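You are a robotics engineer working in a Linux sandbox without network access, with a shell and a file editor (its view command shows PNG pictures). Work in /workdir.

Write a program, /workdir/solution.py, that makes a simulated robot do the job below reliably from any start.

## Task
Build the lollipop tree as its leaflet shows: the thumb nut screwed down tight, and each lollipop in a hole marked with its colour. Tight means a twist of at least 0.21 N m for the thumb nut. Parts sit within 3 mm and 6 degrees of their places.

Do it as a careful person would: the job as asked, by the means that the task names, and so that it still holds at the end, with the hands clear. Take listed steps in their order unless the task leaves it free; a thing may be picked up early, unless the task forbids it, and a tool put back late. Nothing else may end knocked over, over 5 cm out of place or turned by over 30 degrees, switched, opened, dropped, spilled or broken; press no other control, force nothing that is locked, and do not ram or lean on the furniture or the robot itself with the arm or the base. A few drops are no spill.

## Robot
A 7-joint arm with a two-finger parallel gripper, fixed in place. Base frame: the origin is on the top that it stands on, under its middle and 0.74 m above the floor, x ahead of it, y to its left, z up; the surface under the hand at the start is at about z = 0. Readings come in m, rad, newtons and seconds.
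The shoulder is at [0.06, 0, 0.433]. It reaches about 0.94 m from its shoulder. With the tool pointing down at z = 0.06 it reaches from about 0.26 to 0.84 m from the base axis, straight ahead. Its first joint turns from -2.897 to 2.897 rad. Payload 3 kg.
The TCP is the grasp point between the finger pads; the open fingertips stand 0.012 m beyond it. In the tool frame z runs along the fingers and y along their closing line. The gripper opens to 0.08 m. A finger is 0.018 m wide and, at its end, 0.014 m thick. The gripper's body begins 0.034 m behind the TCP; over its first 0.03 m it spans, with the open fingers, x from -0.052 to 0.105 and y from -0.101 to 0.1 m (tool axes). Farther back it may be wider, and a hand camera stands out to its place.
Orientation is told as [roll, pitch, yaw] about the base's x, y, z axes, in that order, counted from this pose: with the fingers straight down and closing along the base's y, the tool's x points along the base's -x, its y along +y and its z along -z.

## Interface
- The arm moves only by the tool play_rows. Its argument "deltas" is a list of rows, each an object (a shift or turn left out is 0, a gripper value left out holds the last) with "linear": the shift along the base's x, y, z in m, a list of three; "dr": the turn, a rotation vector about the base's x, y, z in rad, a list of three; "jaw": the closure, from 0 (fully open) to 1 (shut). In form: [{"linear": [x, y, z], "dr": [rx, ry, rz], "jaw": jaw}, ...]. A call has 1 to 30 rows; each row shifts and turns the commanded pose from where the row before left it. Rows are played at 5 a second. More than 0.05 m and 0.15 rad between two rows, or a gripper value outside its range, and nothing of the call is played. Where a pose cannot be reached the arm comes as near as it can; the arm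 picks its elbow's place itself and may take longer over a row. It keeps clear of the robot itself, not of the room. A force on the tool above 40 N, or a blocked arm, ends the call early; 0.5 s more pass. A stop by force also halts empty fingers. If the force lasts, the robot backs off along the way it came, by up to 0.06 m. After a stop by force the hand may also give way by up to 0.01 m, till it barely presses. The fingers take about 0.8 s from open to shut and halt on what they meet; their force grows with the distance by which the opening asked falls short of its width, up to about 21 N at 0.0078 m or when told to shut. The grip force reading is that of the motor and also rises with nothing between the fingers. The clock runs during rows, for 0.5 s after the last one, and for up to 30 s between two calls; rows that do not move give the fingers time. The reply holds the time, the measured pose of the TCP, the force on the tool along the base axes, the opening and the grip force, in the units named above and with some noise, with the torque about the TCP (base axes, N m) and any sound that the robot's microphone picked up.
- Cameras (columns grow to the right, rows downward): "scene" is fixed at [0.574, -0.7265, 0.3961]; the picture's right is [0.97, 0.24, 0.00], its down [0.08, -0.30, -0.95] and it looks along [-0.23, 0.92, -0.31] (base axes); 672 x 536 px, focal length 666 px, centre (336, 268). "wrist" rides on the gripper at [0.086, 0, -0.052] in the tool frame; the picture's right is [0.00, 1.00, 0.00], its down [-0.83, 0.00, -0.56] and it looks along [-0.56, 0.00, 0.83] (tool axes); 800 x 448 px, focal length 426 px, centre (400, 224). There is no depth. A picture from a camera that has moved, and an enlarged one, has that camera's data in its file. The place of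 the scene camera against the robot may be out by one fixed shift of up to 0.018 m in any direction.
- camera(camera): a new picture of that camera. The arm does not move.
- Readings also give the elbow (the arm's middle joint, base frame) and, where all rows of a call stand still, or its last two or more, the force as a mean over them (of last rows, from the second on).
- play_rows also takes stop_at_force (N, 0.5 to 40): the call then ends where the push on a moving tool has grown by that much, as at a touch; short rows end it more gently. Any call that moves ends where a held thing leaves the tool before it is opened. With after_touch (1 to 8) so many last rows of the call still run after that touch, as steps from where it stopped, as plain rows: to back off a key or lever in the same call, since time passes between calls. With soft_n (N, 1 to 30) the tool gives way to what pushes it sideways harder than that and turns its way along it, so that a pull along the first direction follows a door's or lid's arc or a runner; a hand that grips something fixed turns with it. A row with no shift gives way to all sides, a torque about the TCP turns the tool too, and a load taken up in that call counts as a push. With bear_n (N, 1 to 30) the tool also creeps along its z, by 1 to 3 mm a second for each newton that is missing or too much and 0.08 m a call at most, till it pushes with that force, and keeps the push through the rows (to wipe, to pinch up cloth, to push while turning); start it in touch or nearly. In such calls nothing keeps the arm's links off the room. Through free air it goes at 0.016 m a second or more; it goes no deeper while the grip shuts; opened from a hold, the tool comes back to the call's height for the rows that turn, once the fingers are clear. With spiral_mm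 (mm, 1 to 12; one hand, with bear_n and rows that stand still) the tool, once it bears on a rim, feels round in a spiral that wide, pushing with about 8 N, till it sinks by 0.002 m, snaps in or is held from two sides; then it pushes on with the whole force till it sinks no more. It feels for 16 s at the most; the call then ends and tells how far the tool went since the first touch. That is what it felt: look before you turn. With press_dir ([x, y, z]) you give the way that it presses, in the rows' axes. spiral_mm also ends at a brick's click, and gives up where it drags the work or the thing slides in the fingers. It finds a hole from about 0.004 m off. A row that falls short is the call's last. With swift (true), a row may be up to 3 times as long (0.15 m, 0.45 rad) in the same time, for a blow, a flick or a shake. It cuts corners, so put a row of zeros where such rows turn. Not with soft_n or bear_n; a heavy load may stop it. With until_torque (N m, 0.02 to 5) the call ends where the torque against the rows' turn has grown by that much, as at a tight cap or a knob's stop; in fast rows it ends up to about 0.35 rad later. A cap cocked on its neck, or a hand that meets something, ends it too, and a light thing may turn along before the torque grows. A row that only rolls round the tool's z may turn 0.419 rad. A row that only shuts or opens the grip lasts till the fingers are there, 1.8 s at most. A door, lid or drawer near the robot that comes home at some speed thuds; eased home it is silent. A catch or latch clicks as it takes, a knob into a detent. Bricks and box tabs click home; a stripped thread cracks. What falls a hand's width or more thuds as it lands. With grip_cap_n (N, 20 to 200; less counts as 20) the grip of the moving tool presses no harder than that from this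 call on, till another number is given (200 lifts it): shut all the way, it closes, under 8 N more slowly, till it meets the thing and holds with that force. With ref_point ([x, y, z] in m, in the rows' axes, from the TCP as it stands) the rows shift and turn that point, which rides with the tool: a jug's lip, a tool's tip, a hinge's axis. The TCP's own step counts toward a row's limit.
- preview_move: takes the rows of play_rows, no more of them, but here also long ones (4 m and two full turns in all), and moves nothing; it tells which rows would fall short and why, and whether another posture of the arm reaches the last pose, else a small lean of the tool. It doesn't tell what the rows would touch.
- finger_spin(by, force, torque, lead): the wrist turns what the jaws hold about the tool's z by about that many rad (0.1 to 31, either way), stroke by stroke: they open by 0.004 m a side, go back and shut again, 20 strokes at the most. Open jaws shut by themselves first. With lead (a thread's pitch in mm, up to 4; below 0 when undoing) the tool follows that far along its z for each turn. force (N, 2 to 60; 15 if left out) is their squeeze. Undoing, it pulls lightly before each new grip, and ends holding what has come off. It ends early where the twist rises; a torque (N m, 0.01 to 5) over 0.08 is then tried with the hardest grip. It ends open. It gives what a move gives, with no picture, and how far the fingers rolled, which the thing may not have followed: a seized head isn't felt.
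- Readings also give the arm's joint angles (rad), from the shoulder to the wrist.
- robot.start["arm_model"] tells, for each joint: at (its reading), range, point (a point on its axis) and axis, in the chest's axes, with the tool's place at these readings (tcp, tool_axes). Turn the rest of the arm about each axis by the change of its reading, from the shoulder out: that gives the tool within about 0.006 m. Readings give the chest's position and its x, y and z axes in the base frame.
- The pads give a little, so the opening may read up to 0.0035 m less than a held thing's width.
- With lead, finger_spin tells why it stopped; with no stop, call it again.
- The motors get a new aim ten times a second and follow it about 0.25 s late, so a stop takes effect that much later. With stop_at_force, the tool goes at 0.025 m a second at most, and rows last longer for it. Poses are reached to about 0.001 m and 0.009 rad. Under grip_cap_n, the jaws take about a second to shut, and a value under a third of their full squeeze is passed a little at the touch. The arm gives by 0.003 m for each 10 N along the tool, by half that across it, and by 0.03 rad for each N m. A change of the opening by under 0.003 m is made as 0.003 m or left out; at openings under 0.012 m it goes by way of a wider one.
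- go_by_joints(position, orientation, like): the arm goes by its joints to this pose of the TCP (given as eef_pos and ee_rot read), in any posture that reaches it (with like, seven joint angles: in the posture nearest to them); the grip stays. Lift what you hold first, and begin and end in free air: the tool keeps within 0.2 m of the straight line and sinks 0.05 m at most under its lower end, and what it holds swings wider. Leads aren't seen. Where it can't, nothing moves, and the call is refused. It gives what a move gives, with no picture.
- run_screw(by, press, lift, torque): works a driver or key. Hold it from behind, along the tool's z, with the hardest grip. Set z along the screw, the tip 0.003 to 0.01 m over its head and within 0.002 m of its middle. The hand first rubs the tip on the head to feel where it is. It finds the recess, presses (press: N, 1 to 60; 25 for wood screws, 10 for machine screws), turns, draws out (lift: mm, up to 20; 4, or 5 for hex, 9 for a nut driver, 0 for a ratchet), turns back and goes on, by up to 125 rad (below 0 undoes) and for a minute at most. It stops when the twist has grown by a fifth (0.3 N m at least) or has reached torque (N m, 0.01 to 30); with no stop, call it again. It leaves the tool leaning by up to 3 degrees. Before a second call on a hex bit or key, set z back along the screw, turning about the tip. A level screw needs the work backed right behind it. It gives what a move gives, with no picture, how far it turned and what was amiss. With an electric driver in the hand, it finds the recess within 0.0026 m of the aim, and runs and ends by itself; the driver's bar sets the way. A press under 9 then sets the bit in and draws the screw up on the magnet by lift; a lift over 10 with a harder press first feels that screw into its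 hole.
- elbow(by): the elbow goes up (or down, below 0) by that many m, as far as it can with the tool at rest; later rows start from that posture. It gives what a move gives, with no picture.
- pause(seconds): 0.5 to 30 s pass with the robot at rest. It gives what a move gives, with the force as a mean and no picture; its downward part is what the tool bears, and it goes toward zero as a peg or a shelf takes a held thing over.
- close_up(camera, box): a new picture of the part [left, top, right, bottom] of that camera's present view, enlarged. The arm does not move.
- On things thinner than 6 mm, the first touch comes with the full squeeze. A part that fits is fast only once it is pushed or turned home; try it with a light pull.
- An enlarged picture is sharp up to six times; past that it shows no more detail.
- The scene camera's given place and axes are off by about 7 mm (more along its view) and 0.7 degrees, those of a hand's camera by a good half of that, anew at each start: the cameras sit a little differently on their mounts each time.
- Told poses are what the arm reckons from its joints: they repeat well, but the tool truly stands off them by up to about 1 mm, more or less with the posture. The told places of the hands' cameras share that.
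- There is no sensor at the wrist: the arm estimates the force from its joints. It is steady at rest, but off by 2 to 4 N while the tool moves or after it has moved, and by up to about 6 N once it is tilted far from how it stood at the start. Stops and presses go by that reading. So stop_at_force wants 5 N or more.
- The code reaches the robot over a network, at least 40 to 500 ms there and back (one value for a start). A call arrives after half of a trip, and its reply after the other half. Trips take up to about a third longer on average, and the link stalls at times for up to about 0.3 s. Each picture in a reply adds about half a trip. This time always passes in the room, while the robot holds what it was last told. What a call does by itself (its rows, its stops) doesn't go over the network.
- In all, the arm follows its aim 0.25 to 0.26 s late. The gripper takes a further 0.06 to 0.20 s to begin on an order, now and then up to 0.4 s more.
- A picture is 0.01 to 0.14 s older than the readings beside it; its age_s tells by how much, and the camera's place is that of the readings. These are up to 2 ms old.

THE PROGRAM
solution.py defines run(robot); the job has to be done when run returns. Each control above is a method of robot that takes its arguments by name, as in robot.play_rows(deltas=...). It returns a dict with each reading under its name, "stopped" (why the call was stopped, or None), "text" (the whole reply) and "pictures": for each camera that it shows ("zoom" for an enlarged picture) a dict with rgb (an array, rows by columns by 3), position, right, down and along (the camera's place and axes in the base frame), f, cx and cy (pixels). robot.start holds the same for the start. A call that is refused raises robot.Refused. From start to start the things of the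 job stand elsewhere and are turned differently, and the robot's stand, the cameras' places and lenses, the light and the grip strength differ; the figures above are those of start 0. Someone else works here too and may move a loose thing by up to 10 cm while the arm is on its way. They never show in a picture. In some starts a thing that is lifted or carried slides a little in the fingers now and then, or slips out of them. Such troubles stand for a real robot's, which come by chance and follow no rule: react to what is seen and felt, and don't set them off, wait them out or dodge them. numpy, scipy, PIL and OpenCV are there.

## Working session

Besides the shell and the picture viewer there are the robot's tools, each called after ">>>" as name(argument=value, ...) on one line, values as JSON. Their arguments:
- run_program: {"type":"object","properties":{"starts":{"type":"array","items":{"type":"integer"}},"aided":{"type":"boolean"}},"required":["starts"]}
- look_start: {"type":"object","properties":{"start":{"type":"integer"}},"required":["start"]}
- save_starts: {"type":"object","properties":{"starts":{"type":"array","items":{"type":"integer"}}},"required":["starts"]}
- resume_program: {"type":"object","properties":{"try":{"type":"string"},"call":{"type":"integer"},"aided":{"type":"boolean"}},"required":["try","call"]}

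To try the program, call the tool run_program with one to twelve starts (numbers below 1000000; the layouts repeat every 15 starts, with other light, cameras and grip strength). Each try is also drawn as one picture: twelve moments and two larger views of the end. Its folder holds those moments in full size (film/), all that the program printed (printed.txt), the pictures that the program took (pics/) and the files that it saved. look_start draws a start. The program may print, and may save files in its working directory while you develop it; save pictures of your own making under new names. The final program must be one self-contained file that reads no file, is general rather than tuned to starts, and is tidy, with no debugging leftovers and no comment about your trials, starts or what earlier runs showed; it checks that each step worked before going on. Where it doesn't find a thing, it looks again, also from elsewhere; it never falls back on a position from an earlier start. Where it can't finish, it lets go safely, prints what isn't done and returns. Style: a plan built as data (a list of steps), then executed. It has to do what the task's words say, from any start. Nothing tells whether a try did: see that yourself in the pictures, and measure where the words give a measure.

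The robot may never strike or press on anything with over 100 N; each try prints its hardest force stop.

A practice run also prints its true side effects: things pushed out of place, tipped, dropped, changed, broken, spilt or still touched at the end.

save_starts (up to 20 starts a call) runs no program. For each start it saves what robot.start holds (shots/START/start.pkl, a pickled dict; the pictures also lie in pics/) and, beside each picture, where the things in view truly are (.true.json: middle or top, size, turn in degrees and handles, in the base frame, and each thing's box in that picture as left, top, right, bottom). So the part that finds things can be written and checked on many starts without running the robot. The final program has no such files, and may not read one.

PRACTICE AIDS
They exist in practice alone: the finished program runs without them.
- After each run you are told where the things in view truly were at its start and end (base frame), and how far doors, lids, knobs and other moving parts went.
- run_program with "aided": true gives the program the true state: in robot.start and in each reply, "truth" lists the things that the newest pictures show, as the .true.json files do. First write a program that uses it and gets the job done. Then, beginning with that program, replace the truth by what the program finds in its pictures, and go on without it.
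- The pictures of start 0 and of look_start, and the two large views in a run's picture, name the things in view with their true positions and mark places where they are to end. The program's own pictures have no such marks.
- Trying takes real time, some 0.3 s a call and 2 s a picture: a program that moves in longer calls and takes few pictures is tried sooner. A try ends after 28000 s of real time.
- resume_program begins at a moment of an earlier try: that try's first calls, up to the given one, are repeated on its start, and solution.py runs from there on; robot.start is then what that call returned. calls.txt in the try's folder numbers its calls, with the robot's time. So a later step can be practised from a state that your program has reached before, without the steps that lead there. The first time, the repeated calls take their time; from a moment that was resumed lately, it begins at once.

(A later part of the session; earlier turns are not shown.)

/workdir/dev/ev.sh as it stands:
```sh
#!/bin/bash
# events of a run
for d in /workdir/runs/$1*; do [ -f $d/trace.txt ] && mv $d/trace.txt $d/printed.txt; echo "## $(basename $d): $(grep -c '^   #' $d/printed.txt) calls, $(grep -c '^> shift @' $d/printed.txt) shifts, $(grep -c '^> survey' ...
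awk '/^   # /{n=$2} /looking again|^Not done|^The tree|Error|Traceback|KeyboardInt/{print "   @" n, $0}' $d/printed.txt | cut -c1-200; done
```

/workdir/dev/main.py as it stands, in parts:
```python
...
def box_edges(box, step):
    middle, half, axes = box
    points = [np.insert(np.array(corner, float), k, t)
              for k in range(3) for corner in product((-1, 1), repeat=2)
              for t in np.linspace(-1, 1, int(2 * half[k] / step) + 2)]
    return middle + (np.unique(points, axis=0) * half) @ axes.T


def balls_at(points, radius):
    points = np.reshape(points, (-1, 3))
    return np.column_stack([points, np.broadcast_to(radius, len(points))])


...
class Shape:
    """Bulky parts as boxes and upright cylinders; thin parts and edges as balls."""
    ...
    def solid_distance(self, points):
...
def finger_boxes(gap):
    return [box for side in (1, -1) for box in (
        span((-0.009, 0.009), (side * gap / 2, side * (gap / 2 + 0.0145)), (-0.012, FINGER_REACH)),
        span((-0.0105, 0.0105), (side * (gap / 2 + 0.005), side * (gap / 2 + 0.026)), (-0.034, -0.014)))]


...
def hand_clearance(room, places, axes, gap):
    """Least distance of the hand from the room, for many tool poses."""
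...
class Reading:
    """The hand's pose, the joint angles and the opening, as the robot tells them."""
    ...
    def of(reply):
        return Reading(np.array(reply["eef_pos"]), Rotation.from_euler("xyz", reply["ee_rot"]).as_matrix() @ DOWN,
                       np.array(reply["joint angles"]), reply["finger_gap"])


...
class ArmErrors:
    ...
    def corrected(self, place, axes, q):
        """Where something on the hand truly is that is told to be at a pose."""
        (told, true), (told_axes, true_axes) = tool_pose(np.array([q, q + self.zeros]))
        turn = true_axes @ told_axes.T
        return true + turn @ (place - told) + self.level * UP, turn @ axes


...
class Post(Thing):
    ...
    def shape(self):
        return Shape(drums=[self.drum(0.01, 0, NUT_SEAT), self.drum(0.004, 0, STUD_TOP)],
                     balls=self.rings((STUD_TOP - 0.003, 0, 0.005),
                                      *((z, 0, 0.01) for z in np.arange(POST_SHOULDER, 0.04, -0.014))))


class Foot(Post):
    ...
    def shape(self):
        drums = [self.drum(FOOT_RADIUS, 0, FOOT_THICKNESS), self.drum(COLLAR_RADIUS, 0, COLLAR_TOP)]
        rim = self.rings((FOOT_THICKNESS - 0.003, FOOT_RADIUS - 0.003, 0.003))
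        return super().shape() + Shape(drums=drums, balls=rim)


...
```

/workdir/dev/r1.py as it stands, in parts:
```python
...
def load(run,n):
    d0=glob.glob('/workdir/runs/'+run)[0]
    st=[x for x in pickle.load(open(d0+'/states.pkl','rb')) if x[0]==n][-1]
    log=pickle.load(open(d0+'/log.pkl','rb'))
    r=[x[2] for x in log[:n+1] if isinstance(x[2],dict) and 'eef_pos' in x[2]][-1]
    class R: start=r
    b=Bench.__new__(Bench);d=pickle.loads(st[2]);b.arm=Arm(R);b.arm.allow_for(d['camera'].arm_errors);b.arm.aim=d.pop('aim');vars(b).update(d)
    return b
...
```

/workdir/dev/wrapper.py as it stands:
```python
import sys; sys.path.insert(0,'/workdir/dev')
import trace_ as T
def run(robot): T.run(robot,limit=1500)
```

```bash
cd /workdir; cat dev/trace_.py; cat src/b_arm.py; sed -n 34,260p src/i_hand.py
```

```text
"""development wrapper: logs calls, prints steps, compares with the truth when aided"""
import sys,time,pickle,traceback,copy; sys.path.insert(0,'/workdir/dev')
import main as M
from main import *
np.set_printoptions(precision=4,suppress=True,linewidth=220)
def desc(v):
    h=v.held;return '%s %s c%.1f gap%d a%d f%d off%s legs%d/%d'%(v.thing.name,v.thing.place,v.cost,v.gap*1e3,np.degrees(np.arctan2(h.axes[0,2],h.axes[2,2])),np.degrees(np.arcsin(h.axes[1,2])),(h.place*1e3).round().astype(int),len(v.empty.shifts)-1,len(v.loaded.shifts)-1)
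class Spy:
    def __init__(s,robot,limit):
        s.robot=robot;s.start=robot.start;s.Refused=robot.Refused;s.log=[('start',{},robot.start)];s.n=0;s.limit=limit;s.states=[]
    def __getattr__(s,n):
        def f(**k):
            s.n+=1
            if s.n>s.limit: raise KeyboardInterrupt('call limit')
            try: r=getattr(s.robot,n)(**k)
            except s.Refused as e:
                print('   #',s.n,n,'REFUSED',e);s.log.append((n,k,str(e)));raise
            s.log.append((n,k,r))
            if 'eef_pos' in r:
                o={a:b for a,b in k.items() if a not in('deltas','like','position','orientation')}
                if 'deltas' in k:o['rows']=len(k['deltas']);o.update({'jaw':round(d['jaw'],2) for d in k['deltas'] if 'jaw' in d})
                extra=[l for l in r['text'].split('\n') if not l.startswith(('chest','elbow','joint','clock','eef_pos','ee_rot','ft_force','moment','finger_gap','grip_force','stops so far','mean force'))]
                print('   #',s.n,n,o,'t%.0f'%r['clock'],np.array(r['eef_pos']),'F',np.round(r['ft_force'],1),'g',r['finger_gap'],' | '.join(extra))
            else: print('   #',s.n,n)
            return r
        return f
def show(x):
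    if isinstance(x,tuple): return ' ; '.join(filter(None,map(show,x)))
    if isinstance(x,Visit): return desc(x)
    if isinstance(x,Lollipop): return '%s %s>%s'%(x.name,x.place,x.stick.round(3))
    if isinstance(x,Thing): return '%s %s yaw%.1f tilt%.1f'%(x.name,x.place,np.degrees(x.yaw),np.degrees(np.arccos(min(1,x.axes[2,2]))))
    if isinstance(x,(str,float,np.floating,bool)): return str(x if not isinstance(x,(float,np.floating)) else round(float(x),4))
    if isinstance(x,np.ndarray) and x.size<8: return str(x)
    return ''
def hook(owner,name,spy,state=False):
    f=getattr(owner,name)
    def w(*a,**k):
        if state and spy.bench is not None:
            b=spy.bench;spy.states.append((spy.n,name,pickle.dumps({key:val for key,val in vars(b).items() if key!='arm'}|{'aim':b.arm.aim})))
        print('>',name,'@%d'%spy.n,*filter(None,map(show,(*a,*k.values()))));t0=time.process_time()
        r=f(*a,**k);dt=time.process_time()-t0
        if show(r) or dt>3: print('<',name,show(r),'%.1fs'%dt)
        if name=='survey':
            c=a[0].camera;print('      camera',c.shift*1e3,turn_between(np.eye(3),c.turn)*1e3,c.arm_errors.level*1e3,c.arm_errors.zeros*1e3)
            for t in a[0].things: print('     ',show(t))
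        return r
    setattr(owner,name,w)
NAMES='find_stance rock find_lean approach take carry press_down let_go put_down shift slide_foot make_room_for better_site measure_post find_post measure_held_tier feel_for_post put_tip_in spin_nut find_held_lollipop pick_for_planting abandon'.split()
def run(robot,limit=1500,resume=None):
    spy=Spy(robot,limit);spy.bench=None;out=sys.stdout;sys.stdout=open('trace.txt','w')
    for n in NAMES:
        if hasattr(M,n): hook(M,n,spy)
    for n in ('survey','look_again','follow_tree','inspect_nut'): hook(Bench,n,spy)
    def stepper(step):
        def act(b):
            spy.states.append((spy.n,step.goal,pickle.dumps({key:val for key,val in vars(b).items() if key!='arm'}|{'aim':b.arm.aim})))
            print('=====',step.goal,'@%d'%spy.n)
            try: return step.act(b)
            except Trouble: raise
            except Exception: traceback.print_exc(file=sys.stdout);raise
        return replace(step,act=act)
    M.PLAN[:]=[stepper(s) for s in M.PLAN]
    init=Bench.__init__
    def init2(b,r):
        spy.bench=b
        if resume is None: return init(b,r)
        import glob
        st=[x for x in pickle.load(open(glob.glob('/workdir/runs/'+resume[0])[0]+'/states.pkl','rb')) if x[0]==resume[1]][-1]
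        d=pickle.loads(st[2]);b.arm=Arm(r);d.pop('level',0);c=d['camera'];c.arm_errors=getattr(c,'arm_errors',None) or ArmErrors(c.level);b.arm.allow_for(c.arm_errors);b.arm.aim=d.pop('aim');vars(b).update(d);spy.n=resume[1]
    Bench.__init__=init2
    try: M.run(spy)
    except BaseException: traceback.print_exc(file=sys.stdout)
    finally:
        sys.stdout.close();sys.stdout=out;print(open('trace.txt').read().strip().split('\n')[-1][:300])
        pickle.dump(spy.log,open('log.pkl','wb'));pickle.dump(spy.states,open('states.pkl','wb'))
# ---------------------------------------------------------------- the arm's kinematics

DOWN = np.diag([-1.0, 1.0, -1.0])
SHOULDER = np.array([0.06, 0.0, 0.433])
UPPER_ARM, FOREARM, ELBOW_OFFSET, WRIST_OFFSET, TOOL_LENGTH = 0.316, 0.384, 0.0825, 0.088, 0.207
LINKS = ((0, 0, 0), (0, 0, -1), (0, UPPER_ARM, 1), (ELBOW_OFFSET, 0, 1),
         (-ELBOW_OFFSET, FOREARM, -1), (0, 0, 1), (WRIST_OFFSET, 0, 1))
JOINT_SIGN = np.array([1, 1, 1, -1, 1, -1, 1.0])
JOINT_ZERO = np.array([0, 0, 0, 0, 0, np.pi, np.pi / 4])
JOINT_LOW = np.array([-2.862, -1.727, -2.862, 0.5, -2.862, -0.575, -3.647])
JOINT_HIGH = np.array([2.862, 1.727, 2.862, 3.036, 2.862, 3.124, 2.076])
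FLANGE_TURN = 0.75 * np.pi
DRAWN_IN = np.array([-0.3, 0.0, 2.5, 0.0, 0.94])  # joints 2 to 6 with the hand high and near, pointing down


def link_frames(q):
    """Place and axes of the seven links and of the tool, for any number of postures."""
    angles = np.asarray(q, float) * JOINT_SIGN + JOINT_ZERO
    axes = np.broadcast_to(np.eye(3), angles.shape[:-1] + (3, 3))
    place, frames = SHOULDER, []
    for k, (across, along, twist) in enumerate(LINKS):
        place = place + across * axes[..., 0]
        axes = axes @ rx(twist * np.pi / 2)
        place = place + along * axes[..., 2]
        axes = axes @ rz(angles[..., k])
        frames.append((place, axes))
    return frames + [(place + TOOL_LENGTH * axes[..., 2], axes @ rz(FLANGE_TURN))]


def tool_pose(q):
    return link_frames(q)[-1]


def joint_room(q):
    return np.minimum(q - JOINT_LOW, JOINT_HIGH - q).min(-1)


def inverse_kinematics(places, axes, samples=48):
    """Postures that reach the tool poses, over a sweep of the last joint, and whose pose each is."""
    last = np.linspace(JOINT_LOW[6] + 0.08, JOINT_HIGH[6] - 0.08, samples) + JOINT_ZERO[6]
    owner, t7 = grid(np.arange(len(places)), last)
    link6 = axes[owner] @ rz(-FLANGE_TURN - t7) @ rx(-np.pi / 2)
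    to_shoulder = SHOULDER - places[owner] + TOOL_LENGTH * axes[owner, :, 2] + WRIST_OFFSET * link6[..., 0]
    upper, fore = np.hypot(ELBOW_OFFSET, UPPER_ARM), np.hypot(ELBOW_OFFSET, FOREARM)
    cosine = (upper ** 2 + fore ** 2 - norm(to_shoulder) ** 2) / (2 * upper * fore)
    t4 = (np.arccos(np.clip(cosine, -1, 1)) + np.arctan2(-UPPER_ARM, -ELBOW_OFFSET)
          - np.arctan2(FOREARM, -ELBOW_OFFSET))
    x4 = ELBOW_OFFSET * (1 - np.cos(t4)) - UPPER_ARM * np.sin(t4)
    y4 = ELBOW_OFFSET * np.sin(t4) - UPPER_ARM * np.cos(t4) - FOREARM
    v6 = np.einsum("nji,nj->ni", link6, to_shoulder)
    keep = (np.abs(cosine) < 1) & (np.abs(v6[:, 2]) < np.abs(x4))
    owner, t7, link6, t4, x4, y4, v6 = (a[keep] for a in (owner, t7, link6, t4, x4, y4, v6))
    angle, found = np.arcsin(v6[:, 2] / x4), []
    for t5 in (angle, wrap(np.pi - angle)):
        t6 = (np.arctan2(y4, x4 * np.cos(t5)) - bearing(v6) + 1) % (2 * np.pi) - 1
        link3 = link6 @ rz(-t6) @ ry(-t5) @ rz(-t4) @ rx(-np.pi / 2)
        t1, t2 = bearing(link3[:, :, 2]), np.arccos(np.clip(link3[:, 2, 2], -1, 1))
        t3 = np.arctan2(link3[:, 2, 1], -link3[:, 2, 0])
        for shoulder in ((t1, t2, t3), (wrap(t1 + np.pi), -t2, wrap(t3 + np.pi))):
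            found.append(np.stack([*shoulder, t4, t5, t6, t7], -1))
    q = (np.concatenate(found) - JOINT_ZERO) * JOINT_SIGN
    keep = joint_room(q) > 0.01
    return q[keep], np.tile(owner, 4)[keep]


def jacobian(frames):
    """How the tool shifts and, weighed as a length, turns with each joint."""
    hinges = np.stack([axes[..., 2] for _, axes in frames[:7]], -2) * JOINT_SIGN[:, None]
    levers = np.stack([frames[-1][0] - place for place, _ in frames[:7]], -2)
    return np.swapaxes(np.concatenate([np.cross(hinges, levers), 0.3 * hinges], -1), -1, -2)


def force_noise(q):
    """Newtons by which the felt force errs for a newton metre in the joints; large near a singular posture."""
    matrix = jacobian(link_frames(q))
    spread = np.linalg.inv(matrix @ np.swapaxes(matrix, -1, -2) + 1e-7 * np.eye(6))
    return np.sqrt(np.trace(spread[..., :3, :3], axis1=-2, axis2=-1))


def settle(q, place, axes):
    """The posture near q that reaches a nearby tool pose, as the arm would track it, or None."""
    q = np.array(q, float)
    for _ in range(12):
        frames = link_frames(q)
        error = np.concatenate([place - frames[-1][0], 0.3 * turn_between(frames[-1][1], axes)])
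        if norm(error) < 1e-4:
            return q
        matrix = jacobian(frames)
        matrix[:, np.minimum(q - JOINT_LOW, JOINT_HIGH - q) < 0.005] *= 0.05
        step = matrix.T @ np.linalg.solve(matrix @ matrix.T + 1e-5 * np.eye(6), error)
        q = np.clip(q + step / max(1.0, np.abs(step).max() / 0.3), JOINT_LOW, JOINT_HIGH)
    return None


def track(q, places, axes):
    """Postures along straight tool moves through the places, or None where the arm cannot follow."""
    postures, here = [np.array(q, float)], tool_pose(q)[0]
    for there in places:
        for place in np.linspace(here, there, int(norm(there - here) / 0.012) + 2)[1:]:
            q = settle(postures[-1], place, axes)
            if q is None or np.abs(q - postures[-1]).max() > 0.25:
                return None
            postures.append(q)
        here = there
    return np.array(postures)


def awkwardness(q):
    """A cost that grows near joint limits, with a stretched or swung-out elbow and a flipped wrist."""
    room = np.minimum(q - JOINT_LOW, JOINT_HIGH - q)
    return ((np.maximum(0, 1 - room / 0.3) ** 2).sum(-1) + 0.12 * q[..., 2] ** 2 + 0.04 * q[..., 4] ** 2
            + np.maximum(0, 0.9 - q[..., 3]) + np.maximum(0, -0.5 - q[..., 1]))


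# ---------------------------------------------------------------- shapes and clearances

def span(x, y, z, axes=np.eye(3)):
    """A box from its extents: middle, half sizes and axes."""
    extents = np.array([x, y, z], float)
    return extents.mean(1), np.abs(extents[:, 1] - extents[:, 0]) / 2, axes


def placed(box, place, axes):
    return place + axes @ box[0], box[1], axes @ box[2]


def box_edges(box, step):
    middle, half, axes = box
    points = [np.insert(np.array(corner, float), k, t)
              for k in range(3) for corner in product((-1, 1), repeat=2)
              for t in np.linspace(-1, 1, int(2 * half[k] / step) + 2)]
    return middle + (np.unique(points, axis=0) * half) @ axes.T


def balls_at(points, radius):
    points = np.reshape(points, (-1, 3))
    return np.column_stack([points, np.broadcast_to(radius, len(points))])


def box_distance(points, box):
    """Signed distance to a box; points are columns."""
    middle, half, axes = (np.float32(a) for a in box)
    over = np.abs(axes.T @ points - (middle @ axes)[:, None]) - half[:, None]
    return np.sqrt((np.maximum(over, 0) ** 2).sum(0)) + np.minimum(over.max(0), 0)


def drum_distance(points, drum):
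    """Signed distance to an upright cylinder; points are columns."""
    x, y, radius, bottom, top = np.float32(drum)
    side = np.sqrt((points[0] - x) ** 2 + (points[1] - y) ** 2) - radius
    end = np.abs(points[2] - (bottom + top) / 2) - (top - bottom) / 2
    return np.sqrt(np.maximum(side, 0) ** 2 + np.maximum(end, 0) ** 2) + np.minimum(np.maximum(side, end), 0)


def columns(points):
    return np.ascontiguousarray(np.reshape(points, (-1, 3)).T, np.float32)


def carried(places, axes, points):
    """Points given in a frame, for each of that frame's poses."""
    return places[..., None, :] + points @ np.swapaxes(axes, -1, -2)


@dataclass
class Shape:
    """Bulky parts as boxes and upright cylinders; thin parts and edges as balls."""
    boxes: list = field(default_factory=list)
    drums: list = field(default_factory=list)
    balls: np.ndarray = field(default_factory=lambda: np.zeros((0, 4)))

    def __add__(self, other):
        return Shape(self.boxes + other.boxes, self.drums + other.drums, np.vstack([self.balls, other.balls]))

    @staticmethod
    def edged(*boxes):
        return Shape(list(boxes), balls=balls_at(np.vstack([box_edges(box, 0.012) for box in boxes]), 0.0))

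    def grown(self, margin):
        return Shape([(middle, half + margin, axes) for middle, half, axes in self.boxes],
                     [np.add(drum, (0, 0, margin, -margin, margin)) for drum in self.drums],
                     self.balls + (0, 0, 0, margin))

    def widened(self, margin):
        """Where its cylinders can be after a shift over the table."""
        return Shape(drums=[np.add(drum, (0, 0, margin, 0, 0)) for drum in self.drums])

    def around(self, point, reach, lowest=0.0):
        """The parts within reach of a point, without the balls below a height."""
        column = columns(point)
        return Shape([b for b in self.boxes if box_distance(column, b)[0] < reach],
                     [d for d in self.drums if drum_distance(column, d)[0] < reach],
                     self.balls[(norm(self.balls[:, :3] - point) < reach) & (self.balls[:, 2] >= lowest)])

    def solid_distance(self, points):
        column = columns(points)
        least = np.ones(column.shape[1], np.float32)
        for box in self.boxes:
            least = np.minimum(least, box_distance(column, box))
        for drum in self.drums:
            least = np.minimum(least, drum_distance(column, drum))
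        return least.reshape(np.shape(points)[:-1])

    def hides(self, eyes, points):
        """Whether a bulky part stands between eyes and points."""
        shares = np.linspace(0, 1, 40)[1:, None] ** 1.5
        lines = points[..., None, :] + shares * (eyes - points)[..., None, :]
        return (self.solid_distance(lines) < 0).any(-1)

    def distance(self, points):
        least = self.solid_distance(points)
        if len(self.balls):
            column, middles = columns(points), np.float32(self.balls[:, :3])
            squares = (middles ** 2).sum(1)[:, None] - 2 * middles @ column + (column ** 2).sum(0)
            gaps = np.sqrt(np.maximum(squares, 0)) - np.float32(self.balls[:, 3:])
            least = np.minimum(least, gaps.min(0).reshape(least.shape))
        return least


HAND_BOXES = (
    span((-0.021, 0.021), (-0.102, 0.102), (-0.05, -0.034)),
    span((-0.027, 0.027), (-0.103, 0.103), (-0.07, -0.05)),
    span((-0.032, 0.032), (-0.103, 0.103), (-0.106, -0.07)),
< truncated lines 298-315 >
...)
STAND = Shape([PLATE, span((-0.095, 0.07), (-0.098, 0.096), (0.1, 0.125))],
              [(0, 0, 0.125, 0, 0.064), (0.06, 0, 0.076, 0.1, 0.17), (0.0, 0, 0.09, 0.1, 0.19),
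               (0.06, 0, 0.066, 0.17, 0.24), (0.06, 0, 0.06, 0.24, 0.433)],
              balls_at(PLATE_RIM[PLATE_RIM[:, 0] > -0.1], 0.0))
POLE = Shape(drums=[(-0.162, 0.169, 0.045, 0.1, 1.6)])
OWN_BODY = STAND.grown(0.011) + POLE  # with the distance that the robot keeps from itself


@lru_cache(64)
def finger_boxes(gap):
    return [box for side in (1, -1) for box in (
        span((-0.009, 0.009), (side * gap / 2, side * (gap / 2 + 0.0145)), (-0.012, FINGER_REACH)),
        span((-0.0105, 0.0105), (side * (gap / 2 + 0.005), side * (gap / 2 + 0.026)), (-0.034, -0.014)))]


@lru_cache(64)
def finger_points(gap):
    return np.vstack([box_edges(box, 0.013) for box in finger_boxes(gap)])


def hand_height(places, axes, gap):
    """Least height of the hand over the table, for many tool poses."""
    body, fingers = ((axes[:, 2] @ points.T).min(1) for points in (HAND_POINTS, finger_points(gap)))
    return places[:, 2] + np.minimum(body - HAND_MARGIN, fingers)


def hand_clearance(room, places, axes, gap):
    """Least distance of the hand from the room, for many tool poses."""
    if len(places) > 500:
        return np.concatenate([hand_clearance(room, places[k:k + 500], axes[k:k + 500], gap)
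                               for k in range(0, len(places), 500)])
    least = np.ones(len(places))
    local = (room.balls[:, :3] - places[:, None]) @ axes
    for boxes, points, margin in ((HAND_BOXES, HAND_POINTS, HAND_MARGIN), (finger_boxes(gap), finger_points(gap), 0.0)):
        gaps = room.solid_distance(carried(places, axes, points)).min(1)
        if len(room.balls):
            gaps = np.minimum(gaps, (Shape(list(boxes)).solid_distance(local) - room.balls[:, 3]).min(1))
        least = np.minimum(least, gaps - margin)
    return least


def load_clearance(room, places, axes, load):
    """Distance from the room and the table of each ball that the hand carries (given in the tool's frame)."""
    middles = carried(places, axes, load[:, :3])
    return np.minimum(room.distance(middles), middles[..., 2]) - load[:, 3]


def arm_clearance(room, q):
    """Least distance of the arm's links from the room, and of its wrist and hand from its own body."""
    frames = link_frames(q)
    middles = np.concatenate([carried(*frames[k], b[:, :3]) for k, b in LINK_BALLS.items()], 1)
    radii = np.concatenate([b[:, 3] for b in LINK_BALLS.values()])
    gaps = np.minimum((room + POLE).distance(middles), middles[..., 2]) - radii - ARM_MARGIN
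    outer = len(LINK_BALLS[2]) + len(LINK_BALLS[3])
    points = np.concatenate([middles[:, outer:], carried(*frames[-1], HAND_POINTS[::3])], 1)
    sizes = np.concatenate([radii[outer:], np.full(len(HAND_POINTS[::3]), 0.006)])
    own, offsets = STAND.solid_distance(points), points - SHOULDER
    own[:, len(LINK_BALLS[4]):len(radii) - outer] -= 0.016
    for link, low, high in ((1, -0.07, 0.07), (2, 0.0, 0.15)):
        axis = frames[link][1][:, None, :, 2]
        along = np.clip((offsets * axis).sum(-1), low, high)
        own = np.minimum(own, norm(offsets - along[..., None] * axis) - 0.074)
    return gaps.min(1), (own - sizes).min(1)


def clearance(room, q, gap, load=None):
    """Least distance of the whole arm, and its load, from everything."""
    places, axes = tool_pose(q)
    gaps, own = arm_clearance(room, q)
    room = room + OWN_BODY
    found = [gaps, 3 * own, hand_clearance(room, places, axes, gap), hand_height(places, axes, gap)]
    return np.min(found + ([] if load is None else [load_clearance(room, places, axes, load).min(1)]), 0)


def best_postures(room, places, axes, near=None):
    """For each tool pose the handiest clear posture and its cost (infinite where there is none)."""
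    q, owner = inverse_kinematics(places, axes, 48 if len(places) > 50 else 96)
    best, costs = np.zeros((len(places), 7)), np.full(len(places), np.inf)
    cost = awkwardness(q) + (0 if near is None else 0.12 * np.abs(q - near).max(1))
    order = np.lexsort((cost, owner))
    rank = np.arange(len(order)) - np.searchsorted(owner[order], owner[order])
    for low, high in ((0, 4), (4, 16), (16, 200)):
        batch = order[(rank >= low) & (rank < high) & (cost[order] < costs[owner[order]] - 0.5)]
        if len(batch):
            gaps, own = arm_clearance(room, q[batch])
            total = (cost[batch] + np.maximum(0, 1 - gaps / 0.03) ** 2 + 2 * np.maximum(0, 1 - own / 0.03) ** 2
                     + np.clip(force_noise(q[batch]) / 10 - 0.9, 0, 3))
            for k in np.flatnonzero((gaps > 0) & (own > 0.003)):
                if total[k] < costs[owner[batch[k]]]:
                    costs[owner[batch[k]]], best[owner[batch[k]]] = total[k], q[batch[k]]
    return best, costs


def find_route(room, start, goal, gap, load=None):
    """Postures between which straight joint moves stay clear, the goal last; None if there are none."""
    ends = np.array([start, goal])
    end_room = np.minimum(clearance(room, ends, gap, load), 0.025) - 0.002

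    def clear(a, b):
        q = np.linspace(a, b, int(np.abs(b - a).max() / 0.035) + 3)
        places = tool_pose(q)[0]
        if (places[:, 2].min() < places[[0, -1], 2].min() - 0.03
                or norm(places - np.linspace(places[0], places[-1], len(q))).max() > 0.15):
            if np.abs(b - a).max() < 0.4:
                return None
            halves = clear(a, (a + b) / 2), clear((a + b) / 2, b)
            return None if None in halves else halves[0] + [(a + b) / 2] + halves[1]
        from_ends = np.abs(q[:, None] - ends).max(-1)
        needed = np.minimum(0.025, (end_room + 0.04 * np.maximum(0, from_ends - 0.1)).min(1))
        for part in (slice(3, None, 6), slice(None)):
            if len(q[part]) and (clearance(room, q[part], gap, load) < needed[part]).any():
                return None
        return []

    direct = clear(start, goal)
    if direct is not None:
        return direct + [goal]
    rng, nodes = np.random.default_rng(0), [start, goal]
    for q in ends:
        place, axes = tool_pose(q)
        for rise in (0.06, 0.14, 0.24):
            path = track(q, [place + rise * UP], axes)
            nodes += [] if path is None else [path[-1]]
        nearby = np.clip(q + rng.normal(0, 0.18, (80, 7)), JOINT_LOW + 0.05, JOINT_HIGH - 0.05)
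        nodes += list(nearby[np.argsort(-clearance(room, nearby, gap, load))[:6]])
    blocked, edges = {(0, 1)}, {}
    for spread in (0.0, 0.15, 0.3, 0.6):
        shares = np.clip(rng.uniform(-0.2, 1.2, (120, 2)), 0, 1)[:, [0, 0, 0, 0, 1, 1, 1]]
        trial = start + shares * (goal - start)
        trial[:, 1:6] += rng.uniform(0, 1, (len(trial), 2))[:, [0, 0, 0, 1, 1]] * (DRAWN_IN - trial[:, 1:6])
        trial = np.clip(trial + rng.normal(0, spread, trial.shape), JOINT_LOW + 0.1, JOINT_HIGH - 0.1)
        trial = trial[(tool_pose(trial)[0][:, 2] > 0.2) & (trial[:, 1] > -0.7)]
        nodes += list(trial[clearance(room, trial, gap, load) > 0.04][:25])
        steps = np.array(nodes)[:, None] - np.array(nodes)
        lengths = np.abs(steps).max(-1) + 0.2 * norm(steps) + 0.5
        for _ in range(120):
            for i, j in blocked:
                lengths[i, j] = lengths[j, i] = np.inf
            chain = shortest_chain(lengths)
            if chain is None:
                break
            for i, j in pairwise(chain):
                if (i, j) not in edges:
                    edges[i, j] = clear(nodes[i], nodes[j])
                if edges[i, j] is None:
                    blocked.add((i, j))
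                    break
            else:
                return [q for i, j in pairwise(chain) for q in edges[i, j] + [nodes[j]]]
    return None


def shortest_chain(lengths):
    """The cheapest chain of nodes from node 0 to node 1."""
    cost, before = lengths[0].copy(), np.zeros(len(lengths), int)
    for _ in range(5):
        through = cost[:, None] + lengths
        better = through.min(0) < cost
        cost[better], before[better] = through.min(0)[better], through.argmin(0)[better]
    if np.isinf(cost[1]):
        return None
    chain = [1]
    while chain[0] != 0:
        chain.insert(0, before[chain[0]])
    return chain


def withdraw(bench, **options):
    if bench.way_out is not None:
        if bench.arm.move(bench.way_out[1 + present_leg(bench):], step=0.02, **options):
            check_hold(bench)
            raise Trouble("the hand was stopped on its way out")
        bench.way_out = None


def approach(bench, visit):
    """Brings the open fingers round a thing after a last look at it, and returns the thing as seen."""
    bench.arm.grip(visit.gap)
    bench.travel(visit.empty.q)
    seen = bench.look_again(visit.thing, bench.picture())
    come_in(bench, visit.empty, *tool_poses(seen.place, seen.axes, visit.held.place, visit.held.axes))
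    return seen


def take(bench, visit):
    with trying(bench, visit):
        arm, seen = bench.arm, approach(bench, visit)
        arm.grip(0)
        if arm.gap < EMPTY_GAP or abs(arm.gap - visit.holds.width) > 0.004:
            arm.grip(visit.gap)
            raise Trouble(f"the fingers did not get the {seen.title}")
        held = seen.seen_from(arm.place, arm.axes)
        bench.held, bench.holds = held.shifted((visit.held.place - held.place) * (0, 1, 0)), visit.holds
        bench.things.remove(visit.thing)
        bench.way_out = arm.aim[0] + visit.loaded.shifts
        withdraw(bench, **({"stop_at_force": 10} if isinstance(seen, (Tier, Nut)) and bench.on_post(seen) else {}))
        check_hold(bench)


def check_hold(bench):
    if bench.held is not None and bench.arm.gap < max(EMPTY_GAP, bench.holds.width - 0.005):
        raise Trouble(f"the {bench.held.title} slipped in the fingers")


def travel_to(bench, offers, what):
    """Carries the held thing to the start of the way in of the first visit that it can get to, and returns that."""
    for visit in islice(offers, 4):
        with suppress(NoWay):
            bench.travel(visit.loaded.q)
            return visit
    raise NoWay(f"there is no way to {what}")


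def carry(bench, offers):
    visit = travel_to(bench, offers, f"fit the {bench.held.title}")
    check_hold(bench)
    bench.held = visit.held
    return visit


def press_down(bench, place, step, force):
    """Goes down to a little below the place or to a touch, and tells how far above the place the tool stopped."""
    arm = bench.arm
    arm.move(at_height(arm.aim[0], place[2] - 0.006), step=step, stop_at_force=force)
    check_hold(bench)
    return arm.place[2] - place[2]


def let_go(bench, visit, thing):
    bench.arm.grip(visit.gap)
    bench.held = None
    bench.things.append(thing)
    bench.way_out = bench.arm.aim[0] + visit.empty.shifts
    withdraw(bench)


def put_down(bench):
    """Puts the held thing on a free part of the table, and returns it."""
    visit = travel_to(bench, layings(bench, bench.held, bench.holds), f"put the {bench.held.title} down")
    with suppress(Trouble):
        come_in(bench, visit.loaded, visit.place, visit.axes)
    thing = bench.held.moved(visit.place, visit.axes) if isinstance(bench.held, Tier) else visit.thing
    if isinstance(thing, Lollipop):
        thing = replace(thing, place=at_height(thing.place, HEAD_HEIGHT))
    let_go(bench, visit, thing)
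    return thing


def shift(bench, visit):
    """Moves a thing to where it is easy to take."""
    take(bench, visit)
    bench.vacated.append(visit.thing.place)
    thing = put_down(bench)
    seen = bench.look_again(thing, bench.picture(), reaches=WIDE)
    thing.place, thing.axes = seen.place, seen.axes
    if isinstance(thing, Nut):
        bench.inspect_nut(thing)


def pick_of_neighbour(bench, things):
    """A visit by which a lollipop that keeps the hand from one of the things can be shifted, or None."""
    loose = bench.loose(*LOLLIPOP_COLOURS)
    for thing in things:
        visit = pick_for_shifting(bench, thing, bench.room(thing, *loose), 0.001)
        if visit:
            places = visit.place + np.vstack([np.linspace(0, way.shifts[1], 6) for way in (visit.empty, visit.loaded)])
            poses, load = (places, np.broadcast_to(visit.axes, (12, 3, 3))), visit.held.shape().balls
            gaps = {other: min(hand_clearance(other.shape(), *poses, visit.gap).min(),
                               (other.shape().distance(carried(*poses, load[:, :3])) - load[:, 3]).min())
                    for other in loose if other is not thing}
            for other in sorted((other for other in gaps if gaps[other] < 0.02), key=gaps.get):
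                pick = pick_for_shifting(bench, other, bench.room(other), 0.0005)
                if pick:
                    return pick
    return None


def make_room_for(bench, things):
    """Shifts one of the things, or a lollipop that is in their way, to where it is easy to take."""
    def pick_of_one(least, *ignored):
        return cheapest(pick_for_shifting(bench, thing, bench.room(thing, *ignored), least) for thing in things)

    shift(bench, need(pick_of_one(0.0015) or pick_of_neighbour(bench, things) or pick_of_one(-0.0005)
                      or pick_of_one(-0.0005, *bench.loose(*LOLLIPOP_COLOURS)), f"take the {things[0].title}"))


def empty_hand(bench):
    """Backs the hand out and puts down what it holds; what sticks on the post is let go there."""
    arm = bench.arm
    if bench.held is not None and bench.on_post(bench.held.moved(arm.place, arm.axes)):
        try:
            withdraw(bench, stop_at_force=10)
        except Trouble:
            arm.grip(bench.holds.gaps[-1])
            bench.held = None
    with suppress(Trouble):
        withdraw(bench)
    bench.way_out = None
    if bench.held is not None and arm.gap > EMPTY_GAP and not isinstance(bench.held, Foot):
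        with suppress(NoWay):
            put_down(bench)
    abandon(bench)


def take_stock(bench):
    """Gets the hand clear and empty, and looks at everything."""
    arm = bench.arm
    empty_hand(bench)
    for rise in (0.16, 0.1, 0.05) if arm.place[2] < 0.2 else ():
        path = track(arm.q, [arm.place + rise * UP], arm.axes)
        gaps = None if path is None else clearance(bench.room(), path, arm.gap)
        if path is not None and gaps.min() > min(gaps[0], 0.01) - 0.001:
            arm.move(arm.aim[0] + rise * UP)
            break
    bench.survey()
    for nut in bench.named("nut"):
        if not bench.on_post(nut):
            bench.inspect_nut(nut)
    bench.known, bench.checked, bench.post_measured = True, True, False


def abandon(bench):
    """Sets down what is still in the hand, straight below, and lifts the hand clear."""
    arm, held, bench.held = bench.arm, bench.held, None
    if held is not None and arm.gap > EMPTY_GAP:
        arm.move(at_height(arm.aim[0], 0.0), stop_at_force=6)
        arm.grip(bench.holds.gaps[0])
        arm.move(arm.aim[0] + 0.15 * UP)
```

```bash
cd /workdir; cp dev/main.py dev/good_063.py; sed 's/limit=1500/limit=215/' dev/wrapper.py > solution.py
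```

```text
(no output)
```

>>> run_program(starts=[177,162], aided=true)

```text
start 177: the program ran to its end; ended at 407 s after 215 calls; force stops 0; side effects: none; picture: runs/064_start177/film.png
truly, at the start (base frame, m): lollipop tree foot middle [0.292, -0.161, 0.079], turned -95.0 degrees; large tier middle [0.247, 0.035, 0.03], turned -94.0 degrees; small tier middle [0.112, -0.295, 0.025], turned 31.0 degrees; red lollipop middle [0.188, -0.542, 0.008], turned -92.0 degrees; yellow lollipop middle [0.491, 0.063, 0.008], turned 152.0 degrees; red lollipop middle [0.27, -0.307, 0.008], turned -31.0 degrees; yellow lollipop middle [0.491, -0.314, 0.008], turned -29.0 degrees; red lollipop middle [0.452, -0.083, 0.008], turned 144.0 degrees; yellow lollipop middle [0.425, -0.288, 0.008], turned -105.0 degrees; red lollipop middle [0.486, -0.184, 0.008], turned -66.0 degrees; yellow lollipop middle [0.449, -0.337, 0.008], turned 29.0 degrees; green lollipop middle [0.169, -0.431, 0.008], turned -165.0 degrees; green lollipop middle [0.477, -0.13, 0.008], turned 19.0 degrees; green lollipop middle [0.41, -0.179, 0.008], turned 37.0 degrees; green lollipop middle [0.383, 0.217, 0.009], turned -142.0 degrees; thumb nut middle [0.482, -0.472, 0.013], turned -169.0 degrees
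truly, at the end (base frame, m): lollipop tree foot middle [0.372, -0.221, 0.079], turned -95.0 degrees; large tier middle [0.247, 0.035, 0.03], turned -94.0 degrees; small tier middle [0.112, -0.295, 0.025], turned 31.0 degrees; red lollipop middle [0.188, -0.542, 0.008], turned -92.0 degrees; yellow lollipop middle [0.491, 0.063, 0.008], turned 152.0 degrees; red lollipop middle [0.27, -0.307, 0.008], turned -31.0 degrees; yellow lollipop middle [0.193, -0.607, 0.009], turned 72.0 degrees; red lollipop middle [0.268, 0.245, 0.008], turned 120.0 degrees; yellow lollipop middle [0.267, -0.48, 0.008], turned 92.0 degrees; red lollipop middle [0.071, -0.477, 0.008], turned 177.0 degrees; yellow lollipop middle [0.449, -0.337, 0.008], turned 29.0 degrees; green lollipop middle [0.169, -0.431, 0.008], turned -165.0 degrees; green lollipop middle [0.293, -0.629, 0.008], turned -93.0 degrees; green lollipop middle [0.383, 0.217, 0.009], turned -142.0 degrees; thumb nut middle [0.482, -0.472, 0.013], turned -169.0 degrees; wide lollipop block middle [0.375, -0.42, 0.014], turned -90.0 degrees
KeyboardInterrupt: call limit

start 162: the program ran to its end; ended at 452 s after 215 calls; force stops 0; side effects: none; picture: runs/064_start162/film.png
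truly, at the start (base frame, m): lollipop tree foot middle [0.292, -0.161, 0.079], turned -95.0 degrees; large tier middle [0.247, 0.035, 0.03], turned -94.0 degrees; small tier middle [0.112, -0.295, 0.025], turned 31.0 degrees; red lollipop middle [0.188, -0.542, 0.008], turned -92.0 degrees; yellow lollipop middle [0.491, 0.063, 0.008], turned 152.0 degrees; red lollipop middle [0.27, -0.307, 0.008], turned -31.0 degrees; yellow lollipop middle [0.491, -0.314, 0.008], turned -29.0 degrees; red lollipop middle [0.452, -0.083, 0.008], turned 144.0 degrees; yellow lollipop middle [0.425, -0.288, 0.008], turned -105.0 degrees; red lollipop middle [0.486, -0.184, 0.008], turned -66.0 degrees; yellow lollipop middle [0.449, -0.337, 0.008], turned 29.0 degrees; green lollipop middle [0.169, -0.431, 0.008], turned -165.0 degrees; green lollipop middle [0.477, -0.13, 0.008], turned 19.0 degrees; green lollipop middle [0.41, -0.179, 0.008], turned 37.0 degrees; green lollipop middle [0.383, 0.217, 0.009], turned -142.0 degrees; thumb nut middle [0.482, -0.472, 0.013], turned -169.0 degrees
truly, at the end (base frame, m): lollipop tree foot middle [0.369, -0.223, 0.079], turned -95.0 degrees; large tier middle [0.247, 0.035, 0.03], turned -94.0 degrees; small tier middle [0.112, -0.295, 0.025], turned 31.0 degrees; red lollipop middle [0.188, -0.542, 0.008], turned -92.0 degrees; yellow lollipop middle [0.491, 0.063, 0.008], turned 152.0 degrees; red lollipop middle [0.27, -0.307, 0.008], turned -31.0 degrees; yellow lollipop middle [0.276, -0.465, 0.009], turned -44.0 degrees; red lollipop middle [0.268, 0.245, 0.008], turned 119.0 degrees; yellow lollipop middle [0.242, -0.404, 0.008], turned 122.0 degrees; red lollipop middle [0.068, -0.478, 0.008], turned 179.0 degrees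; yellow lollipop middle [0.449, -0.337, 0.008], turned 29.0 degrees; green lollipop middle [0.169, -0.431, 0.008], turned -165.0 degrees; green lollipop middle [0.291, -0.632, 0.008], turned -97.0 degrees; green lollipop middle [0.383, 0.217, 0.009], turned -142.0 degrees; thumb nut middle [0.482, -0.472, 0.013], turned -169.0 degrees; lollipop tree leaflet middle [0.623, -0.174, 0.133], turned -90.0 degrees
KeyboardInterrupt: call limit
```

```bash
cd /workdir; cp dev/good_063.py solution.py; dev/ev.sh 064; grep -n "met something" -B22 runs/064_start177/printed.txt | cut -c1-330 | head -70
```

```text
## 064_start162: 215 calls, 7 shifts, 3 surveys, 0 misses
   @166 room round the foot: the hand met something on its way in; looking again
   @196 room round the foot: there is no way to take the yellow lollipop; looking again
   @215 Traceback (most recent call last):
   @215     if s.n>s.limit: raise KeyboardInterrupt('call limit')
   @215 KeyboardInterrupt: call limit
## 064_start177: 215 calls, 7 shifts, 3 surveys, 0 misses
   @162 room round the foot: the hand met something on its way in; looking again
   @192 room round the foot: there is no way to take the yellow lollipop; looking again
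   @215 Traceback (most recent call last):
   @215     if s.n>s.limit: raise KeyboardInterrupt('call limit')
   @215 KeyboardInterrupt: call limit
289-> put_down @152
290-   # 153 go_by_joints {} t307 [ 0.2349 -0.4979  0.1005] F [ 2.  -0.8 -2.7] g 0.0248 
291-   # 154 play_rows {'stop_at_force': 8, 'rows': 4} t311 [ 0.2356 -0.498   0.021 ] F [ 1.5  0.  -2. ] g 0.0248 
292-> let_go @154 yellow [ 0.2379 -0.4965  0.0139] c10.4 gap42 a60 f0 off[0 0 7] legs1/1 yellow [ 0.2379 -0.4965  0.0129]>[ 0.858  0.495 -0.137]
293-   # 155 play_rows {'rows': 1, 'jaw': 0.47} t312 [ 0.2356 -0.4978  0.021 ] F [ 1.5  0.  -1.9] g 0.0418 
294-   # 156 play_rows {'rows': 4} t314 [ 0.213  -0.511   0.0857] F [ 2.2  1.9 -1.1] g 0.0418 
295-< put_down yellow [ 0.2379 -0.4965  0.0129]>[ 0.858  0.495 -0.137] 0.6s
296-   # 157 camera
297-> look_again @157 yellow [ 0.2379 -0.4965  0.0129]>[ 0.858  0.495 -0.137] 0.01 ; 0.006 ; 0.003 ; 0.0015
298-< look_again yellow [ 0.2376 -0.4971  0.0129]>[ 0.855  0.5   -0.137] 0.0s
299-===== room round the foot @157
300-> make_room_for @157
301-> shift @157 yellow [ 0.4486 -0.371   0.0129] c5.4 gap32 a59 f54 off[6 0 9] legs1/1
302-> take @157 yellow [ 0.4486 -0.371   0.0129] c5.4 gap32 a59 f54 off[6 0 9] legs1/1
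303-> approach @157 yellow [ 0.4486 -0.371   0.0129] c5.4 gap32 a59 f54 off[6 0 9] legs1/1
304-   # 158 play_rows {'rows': 1, 'jaw': 0.6} t316 [ 0.2131 -0.511   0.0854] F [ 2.1  1.7 -0.9] g 0.0318 
305-   # 159 go_by_joints {} t318 [ 0.447  -0.3864  0.0904] F [ 1.4  0.6 -1.9] g 0.0318 
306-   # 160 camera
307-> look_again @160 yellow [ 0.4486 -0.371   0.0129]>[-0.012  0.991 -0.13 ]
308-< look_again yellow [ 0.4492 -0.3706  0.0129]>[-0.02   0.991 -0.13 ] 0.0s
309-   # 161 play_rows {'stop_at_force': 8, 'rows': 3} t321 [ 0.45   -0.3792  0.0451] F [-0.3  1.5 -0.9] g 0.0318 stopped in row 3: the force on the tool changed by as much as was asked; the commanded pose now lies on the row's line, as far along as the tool got
310-   # 162 play_rows {'stop_at_force': 8, 'rows': 1} t322 [ 0.4504 -0.3785  0.0451] F [ 1.2  1.6 -3.1] g 0.0318 stopped in row 1: the force on the tool changed by as much as was asked; the commanded pose now lies on the row's line, as far along as the tool got
311:room round the foot: the hand met something on its way in; looking again
```

```bash
cd /workdir; grep -n "block" runs/064_start177/printed.txt runs/064_start162/printed.txt | cut -c1-200; grep -n "met something" -B9 runs/064_start162/printed.txt | cut -c1-250; grep -n "class Block" -A32 src/e_things.py; grep -n "def find_block" -A22 src/f_find.py; cd dev; python3 - <<'E'
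import pickle,sys
sys.path.insert(0,'.')
from main import *
np.set_printoptions(precision=4,suppress=True,linewidth=200)
log=pickle.load(open('/workdir/runs/064_start177/log.pkl','rb'))
seen=set()
for n,k,r in log:
    if isinstance(r,dict):
        for t in r.get('truth',[]) or []:
            if 'block' in t['name'] and t['name'] not in seen: seen.add(t['name']);print(t)
E
```

```text
runs/064_start177/printed.txt:44:      wide block [ 0.3749 -0.42    0.    ] yaw-90.0 tilt0.0
runs/064_start177/printed.txt:45:      long block [0.4365 0.0385 0.    ] yaw-89.2 tilt0.0
runs/064_start177/printed.txt:337:      wide block [ 0.3756 -0.4197  0.    ] yaw-90.0 tilt0.0
runs/064_start177/printed.txt:338:      long block [0.4361 0.0393 0.    ] yaw-89.3 tilt0.0
runs/064_start177/printed.txt:394:      wide block [ 0.375 -0.42   0.   ] yaw-90.0 tilt0.0
runs/064_start177/printed.txt:395:      long block [0.4363 0.0391 0.    ] yaw-89.4 tilt0.0
runs/064_start162/printed.txt:46:      wide block [ 0.375  -0.4193  0.    ] yaw-90.1 tilt0.0
runs/064_start162/printed.txt:47:      long block [0.4364 0.039  0.    ] yaw-89.3 tilt0.0
runs/064_start162/printed.txt:341:      wide block [ 0.3759 -0.4206  0.    ] yaw-90.2 tilt0.0
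runs/064_start162/printed.txt:342:      long block [0.4363 0.0387 0.    ] yaw-89.3 tilt0.0
runs/064_start162/printed.txt:398:      wide block [ 0.376  -0.4206  0.    ] yaw-90.2 tilt0.0
runs/064_start162/printed.txt:399:      long block [0.4363 0.0388 0.    ] yaw-89.3 tilt0.0
306-> take @161 yellow [ 0.4487 -0.3706  0.0129] c5.4 gap32 a59 f55 off[5 0 9] legs1/1
307-> approach @161 yellow [ 0.4487 -0.3706  0.0129] c5.4 gap32 a59 f55 off[5 0 9] legs1/1
308-   # 162 play_rows {'rows': 1, 'jaw': 0.6} t355 [ 0.2104 -0.4586  0.086 ] F [-1.  -1.5 -0.3] g 0.0317 
309-   # 163 go_by_joints {} t358 [ 0.4472 -0.3866  0.0917] F [-0.6 -1.2  0. ] g 0.0317 
310-   # 164 camera
311-> look_again @164 yellow [ 0.4487 -0.3706  0.0129]>[-0.006  0.991 -0.134]
312-< look_again yellow [ 0.4491 -0.3712  0.0129]>[-0.019  0.991 -0.134] 0.0s
313-   # 165 play_rows {'stop_at_force': 8, 'rows': 3} t362 [ 0.4504 -0.3795  0.0453] F [-1.7 -2.   1.8] g 0.0317 stopped in row 3: the force on the tool changed by as much as was asked; the commanded pose now lies on the row's line, as far along as 
314-   # 166 play_rows {'stop_at_force': 8, 'rows': 1} t363 [ 0.4507 -0.3793  0.0453] F [-1.7 -0.4  1.1] g 0.0317 stopped in row 1: the force on the tool changed by as much as was asked; the commanded pose now lies on the row's line, as far along as 
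315:room round the foot: the hand met something on its way in; looking again
166:class Block(Thing):
167-    slides = FLAT_TURNING
168-
169-    @property
170-    def box(self):
171-        half = np.array([BLOCK_LENGTH, BLOCK_WIDTHS[self.name], BLOCK_HEIGHT]) / 2
172-        return self.place + half[2] * UP, half, self.axes
173-
174-    def holes(self):
175-        rows = (np.arange(BLOCK_PITCH / 2 - half, half, BLOCK_PITCH) for half in self.box[1][:2])
176-        return self.world(np.column_stack(grid(*rows, [BLOCK_HEIGHT])))
177-
178-    def patches(self, view):
179-        return [("wood", box_edges(self.box, 1.0))]
180-
181-    def shape(self):
182-        edged = Shape.edged(self.box)
183-        return Shape(edged.boxes, balls=edged.balls[edged.balls[:, 2] > 0.01])
184-
185-
186-class Lollipop(Thing):
187-    """Named by its colour; its place is the head's middle and its z runs down the stick."""
188-
189-    @property
190-    def title(self):
191-        return f"{self.name} lollipop"
192-
193-    @property
194-    def stick(self):
195-        return self.axes[:, 2]
196-
197-    @property
198-    def tip(self):
79:def find_block(top, name):
80-    half = np.array([BLOCK_LENGTH / 2, BLOCK_WIDTHS[name] / 2, 1])
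81-    score, place, axes = top.match([("wood", lambda p: (np.abs(p) - half).max(-1))], BLOCK_HEIGHT, 0.135,
82-                                   rad(np.arange(0, 180, 3)))
83-    return fit(Block(name, place, axes), top.views, FLAT_TURNING, WIDE) if score > 0.5 else None
84-
85-
86-def round_blobs(view, colour):
87-    """Middles and radii, in pixels, of the round parts of a colour's patches."""
88-    mask = np.uint8(view.layer(colour))
89-    outlines = [c for c in cv2.findContours(mask, cv2.RETR_EXTERNAL, cv2.CHAIN_APPROX_SIMPLE)[0] if len(c) > 6]
90-    depth = cv2.distanceTransform(cv2.drawContours(mask, outlines, -1, 1, -1), cv2.DIST_L2, 5)
91-    blobs = []
92-    while depth.max() > 4 and len(blobs) < 30:
93-        _, radius, _, middle = cv2.minMaxLoc(depth)
94-        blobs.append((np.array(middle) + 0.5, radius))
95-        cv2.circle(depth, middle, int(1.5 * radius), 0, -1)
96-    return blobs
97-
98-
99-def ball_votes(views, colour, places, radius):
100-    """For each view and place, how well a ball shows there (1 at best), or nan where it is out of the picture."""
101-    ring, votes = circle(1.0, count=12)[:, :2], []
```

```bash
cd /workdir/dev; sed -n 296,318p ../src/b_arm.py | head -0; grep -n "^HAND_BOXES" -A22 ../src/b_arm.py; python3 - <<'E'
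import pickle,sys
sys.path.insert(0,'.')
from main import *
import main as M
np.set_printoptions(precision=4,suppress=True,linewidth=200)
for d,n in (('177',162),('162',166)):
    log=pickle.load(open(f'/workdir/runs/064_start{d}/log.pkl','rb'))
    sts=pickle.load(open(f'/workdir/runs/064_start{d}/states.pkl','rb'))
    st=[s for s in sts if s[0]<=n][-1];b=pickle.loads(st[2]);err=b['camera'].arm_errors
    r=Reading.of(log[n][2]);p,a=err.corrected(r.place,r.axes,r.q)
    print(p,'\n',a)
    blk=[t for t in b['things'] if t.name=='wide block'][0]
    for dz in (0,-0.005,-0.01,-0.015,-0.02,-0.024):
        pp=p+dz*-a[:,2]
        dense=Shape([blk.box],balls=balls_at(box_edges(blk.box,0.001),0.0))
        print(dz,hand_clearance(blk.shape(),pp[None],a[None],r.gap),hand_clearance(dense,pp[None],a[None],r.gap),
          [round(float(Shape([bx]).solid_distance((dense.balls[:,:3]-pp)@a).min()),4) for bx in finger_boxes(r.gap)])
E
```

```text
219:HAND_BOXES = (
220-    span((-0.021, 0.021), (-0.102, 0.102), (-0.05, -0.034)),
221-    span((-0.027, 0.027), (-0.103, 0.103), (-0.07, -0.05)),
222-    span((-0.032, 0.032), (-0.103, 0.103), (-0.106, -0.07)),
223-    span((-0.033, 0.033), (-0.092, 0.102), (-0.145, -0.106)),
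224-    span((-0.052, -0.02), (-0.016, 0.016), (-0.081, -0.044)),
225-    span((0.03, 0.08), (-0.005, 0.005), (-0.096, -0.074)),
226-    span((0.078, 0.104), (-0.013, 0.013), (-0.078, -0.052), ry(rad(-34.2))),
227-)
228-HAND_POINTS = np.vstack([box_edges(box, 0.035) for box in HAND_BOXES])
229-HAND_MARGIN, ARM_MARGIN = 0.002, 0.012
230-FINGER_REACH = 0.012
231-LINK_BALLS = {
232-    2: np.array([(0, 0, -0.1, 0.06), (0.08, 0.06, 0, 0.058), (0.08, 0.02, 0, 0.058)]),
233-    3: np.array([(0, 0, 0.02, 0.058), (0, 0, 0.06, 0.058), (-0.08, 0.095, 0, 0.06)]),
234-    4: np.array([(0, 0, -0.22, 0.06), (0, 0.04, -0.18, 0.052), (0, 0.08, -0.13, 0.036),
235-                 (0, 0.085, -0.08, 0.036), (0, 0.055, 0, 0.058), (0, 0.08, 0, 0.055)]),
236-    5: np.array([(0, 0, 0, 0.058), (0.044, 0, 0, 0.056), (0.088, 0.035, 0, 0.054), (0.088, -0.015, 0, 0.054)]),
237-    6: np.array([(0, 0, 0.075, 0.048)]),
238-}
239-PLATE = span((-0.197, 0.148), (-0.131, 0.214), (0.064, 0.1))
240-PLATE_RIM = box_edges(PLATE, 0.012)
241-STAND = Shape([PLATE, span((-0.095, 0.07), (-0.098, 0.096), (0.1, 0.125))],
[ 0.4511 -0.3782  0.0446] 
 [[-0.8737  0.4804  0.0764]
 [ 0.4863  0.8586  0.1625]
 [ 0.0125  0.1791 -0.9838]]
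0 [-0.0004] [-0.0004] [0.0232, 0.0402, -0.0001, 0.0229]
-0.005 [0.] [-0.0001] [0.0225, 0.0363, -0.0001, 0.018]
-0.01 [0.0004] [-0.0001] [0.0224, 0.0327, -0.0001, 0.0131]
-0.015 [-0.0001] [-0.0001] [0.0224, 0.0295, -0.0001, 0.0082]
-0.02 [0.0003] [-0.0001] [0.0224, 0.0268, -0.0001, 0.0032]
-0.024 [-0.0006] [-0.0006] [0.0224, 0.0252, 0.0004, -0.0005]
[ 0.4506 -0.379   0.0442] 
 [[-0.8685  0.4905  0.0712]
 [ 0.4954  0.8553  0.1519]
 [ 0.0136  0.1672 -0.9858]]
0 [-0.0006] [-0.0006] [0.0225, 0.0395, -0.0005, 0.023]
-0.005 [-0.001] [-0.001] [0.0218, 0.0356, -0.0008, 0.0181]
-0.01 [-0.0006] [-0.0008] [0.0218, 0.0319, -0.0008, 0.0131]
-0.015 [-0.0011] [-0.0011] [0.0218, 0.0287, -0.0008, 0.0082]
-0.02 [-0.0007] [-0.0008] [0.0218, 0.0261, -0.0008, 0.0033]
-0.024 [-0.0006] [-0.0006] [0.0218, 0.0244, 0.0002, -0.0005]
```

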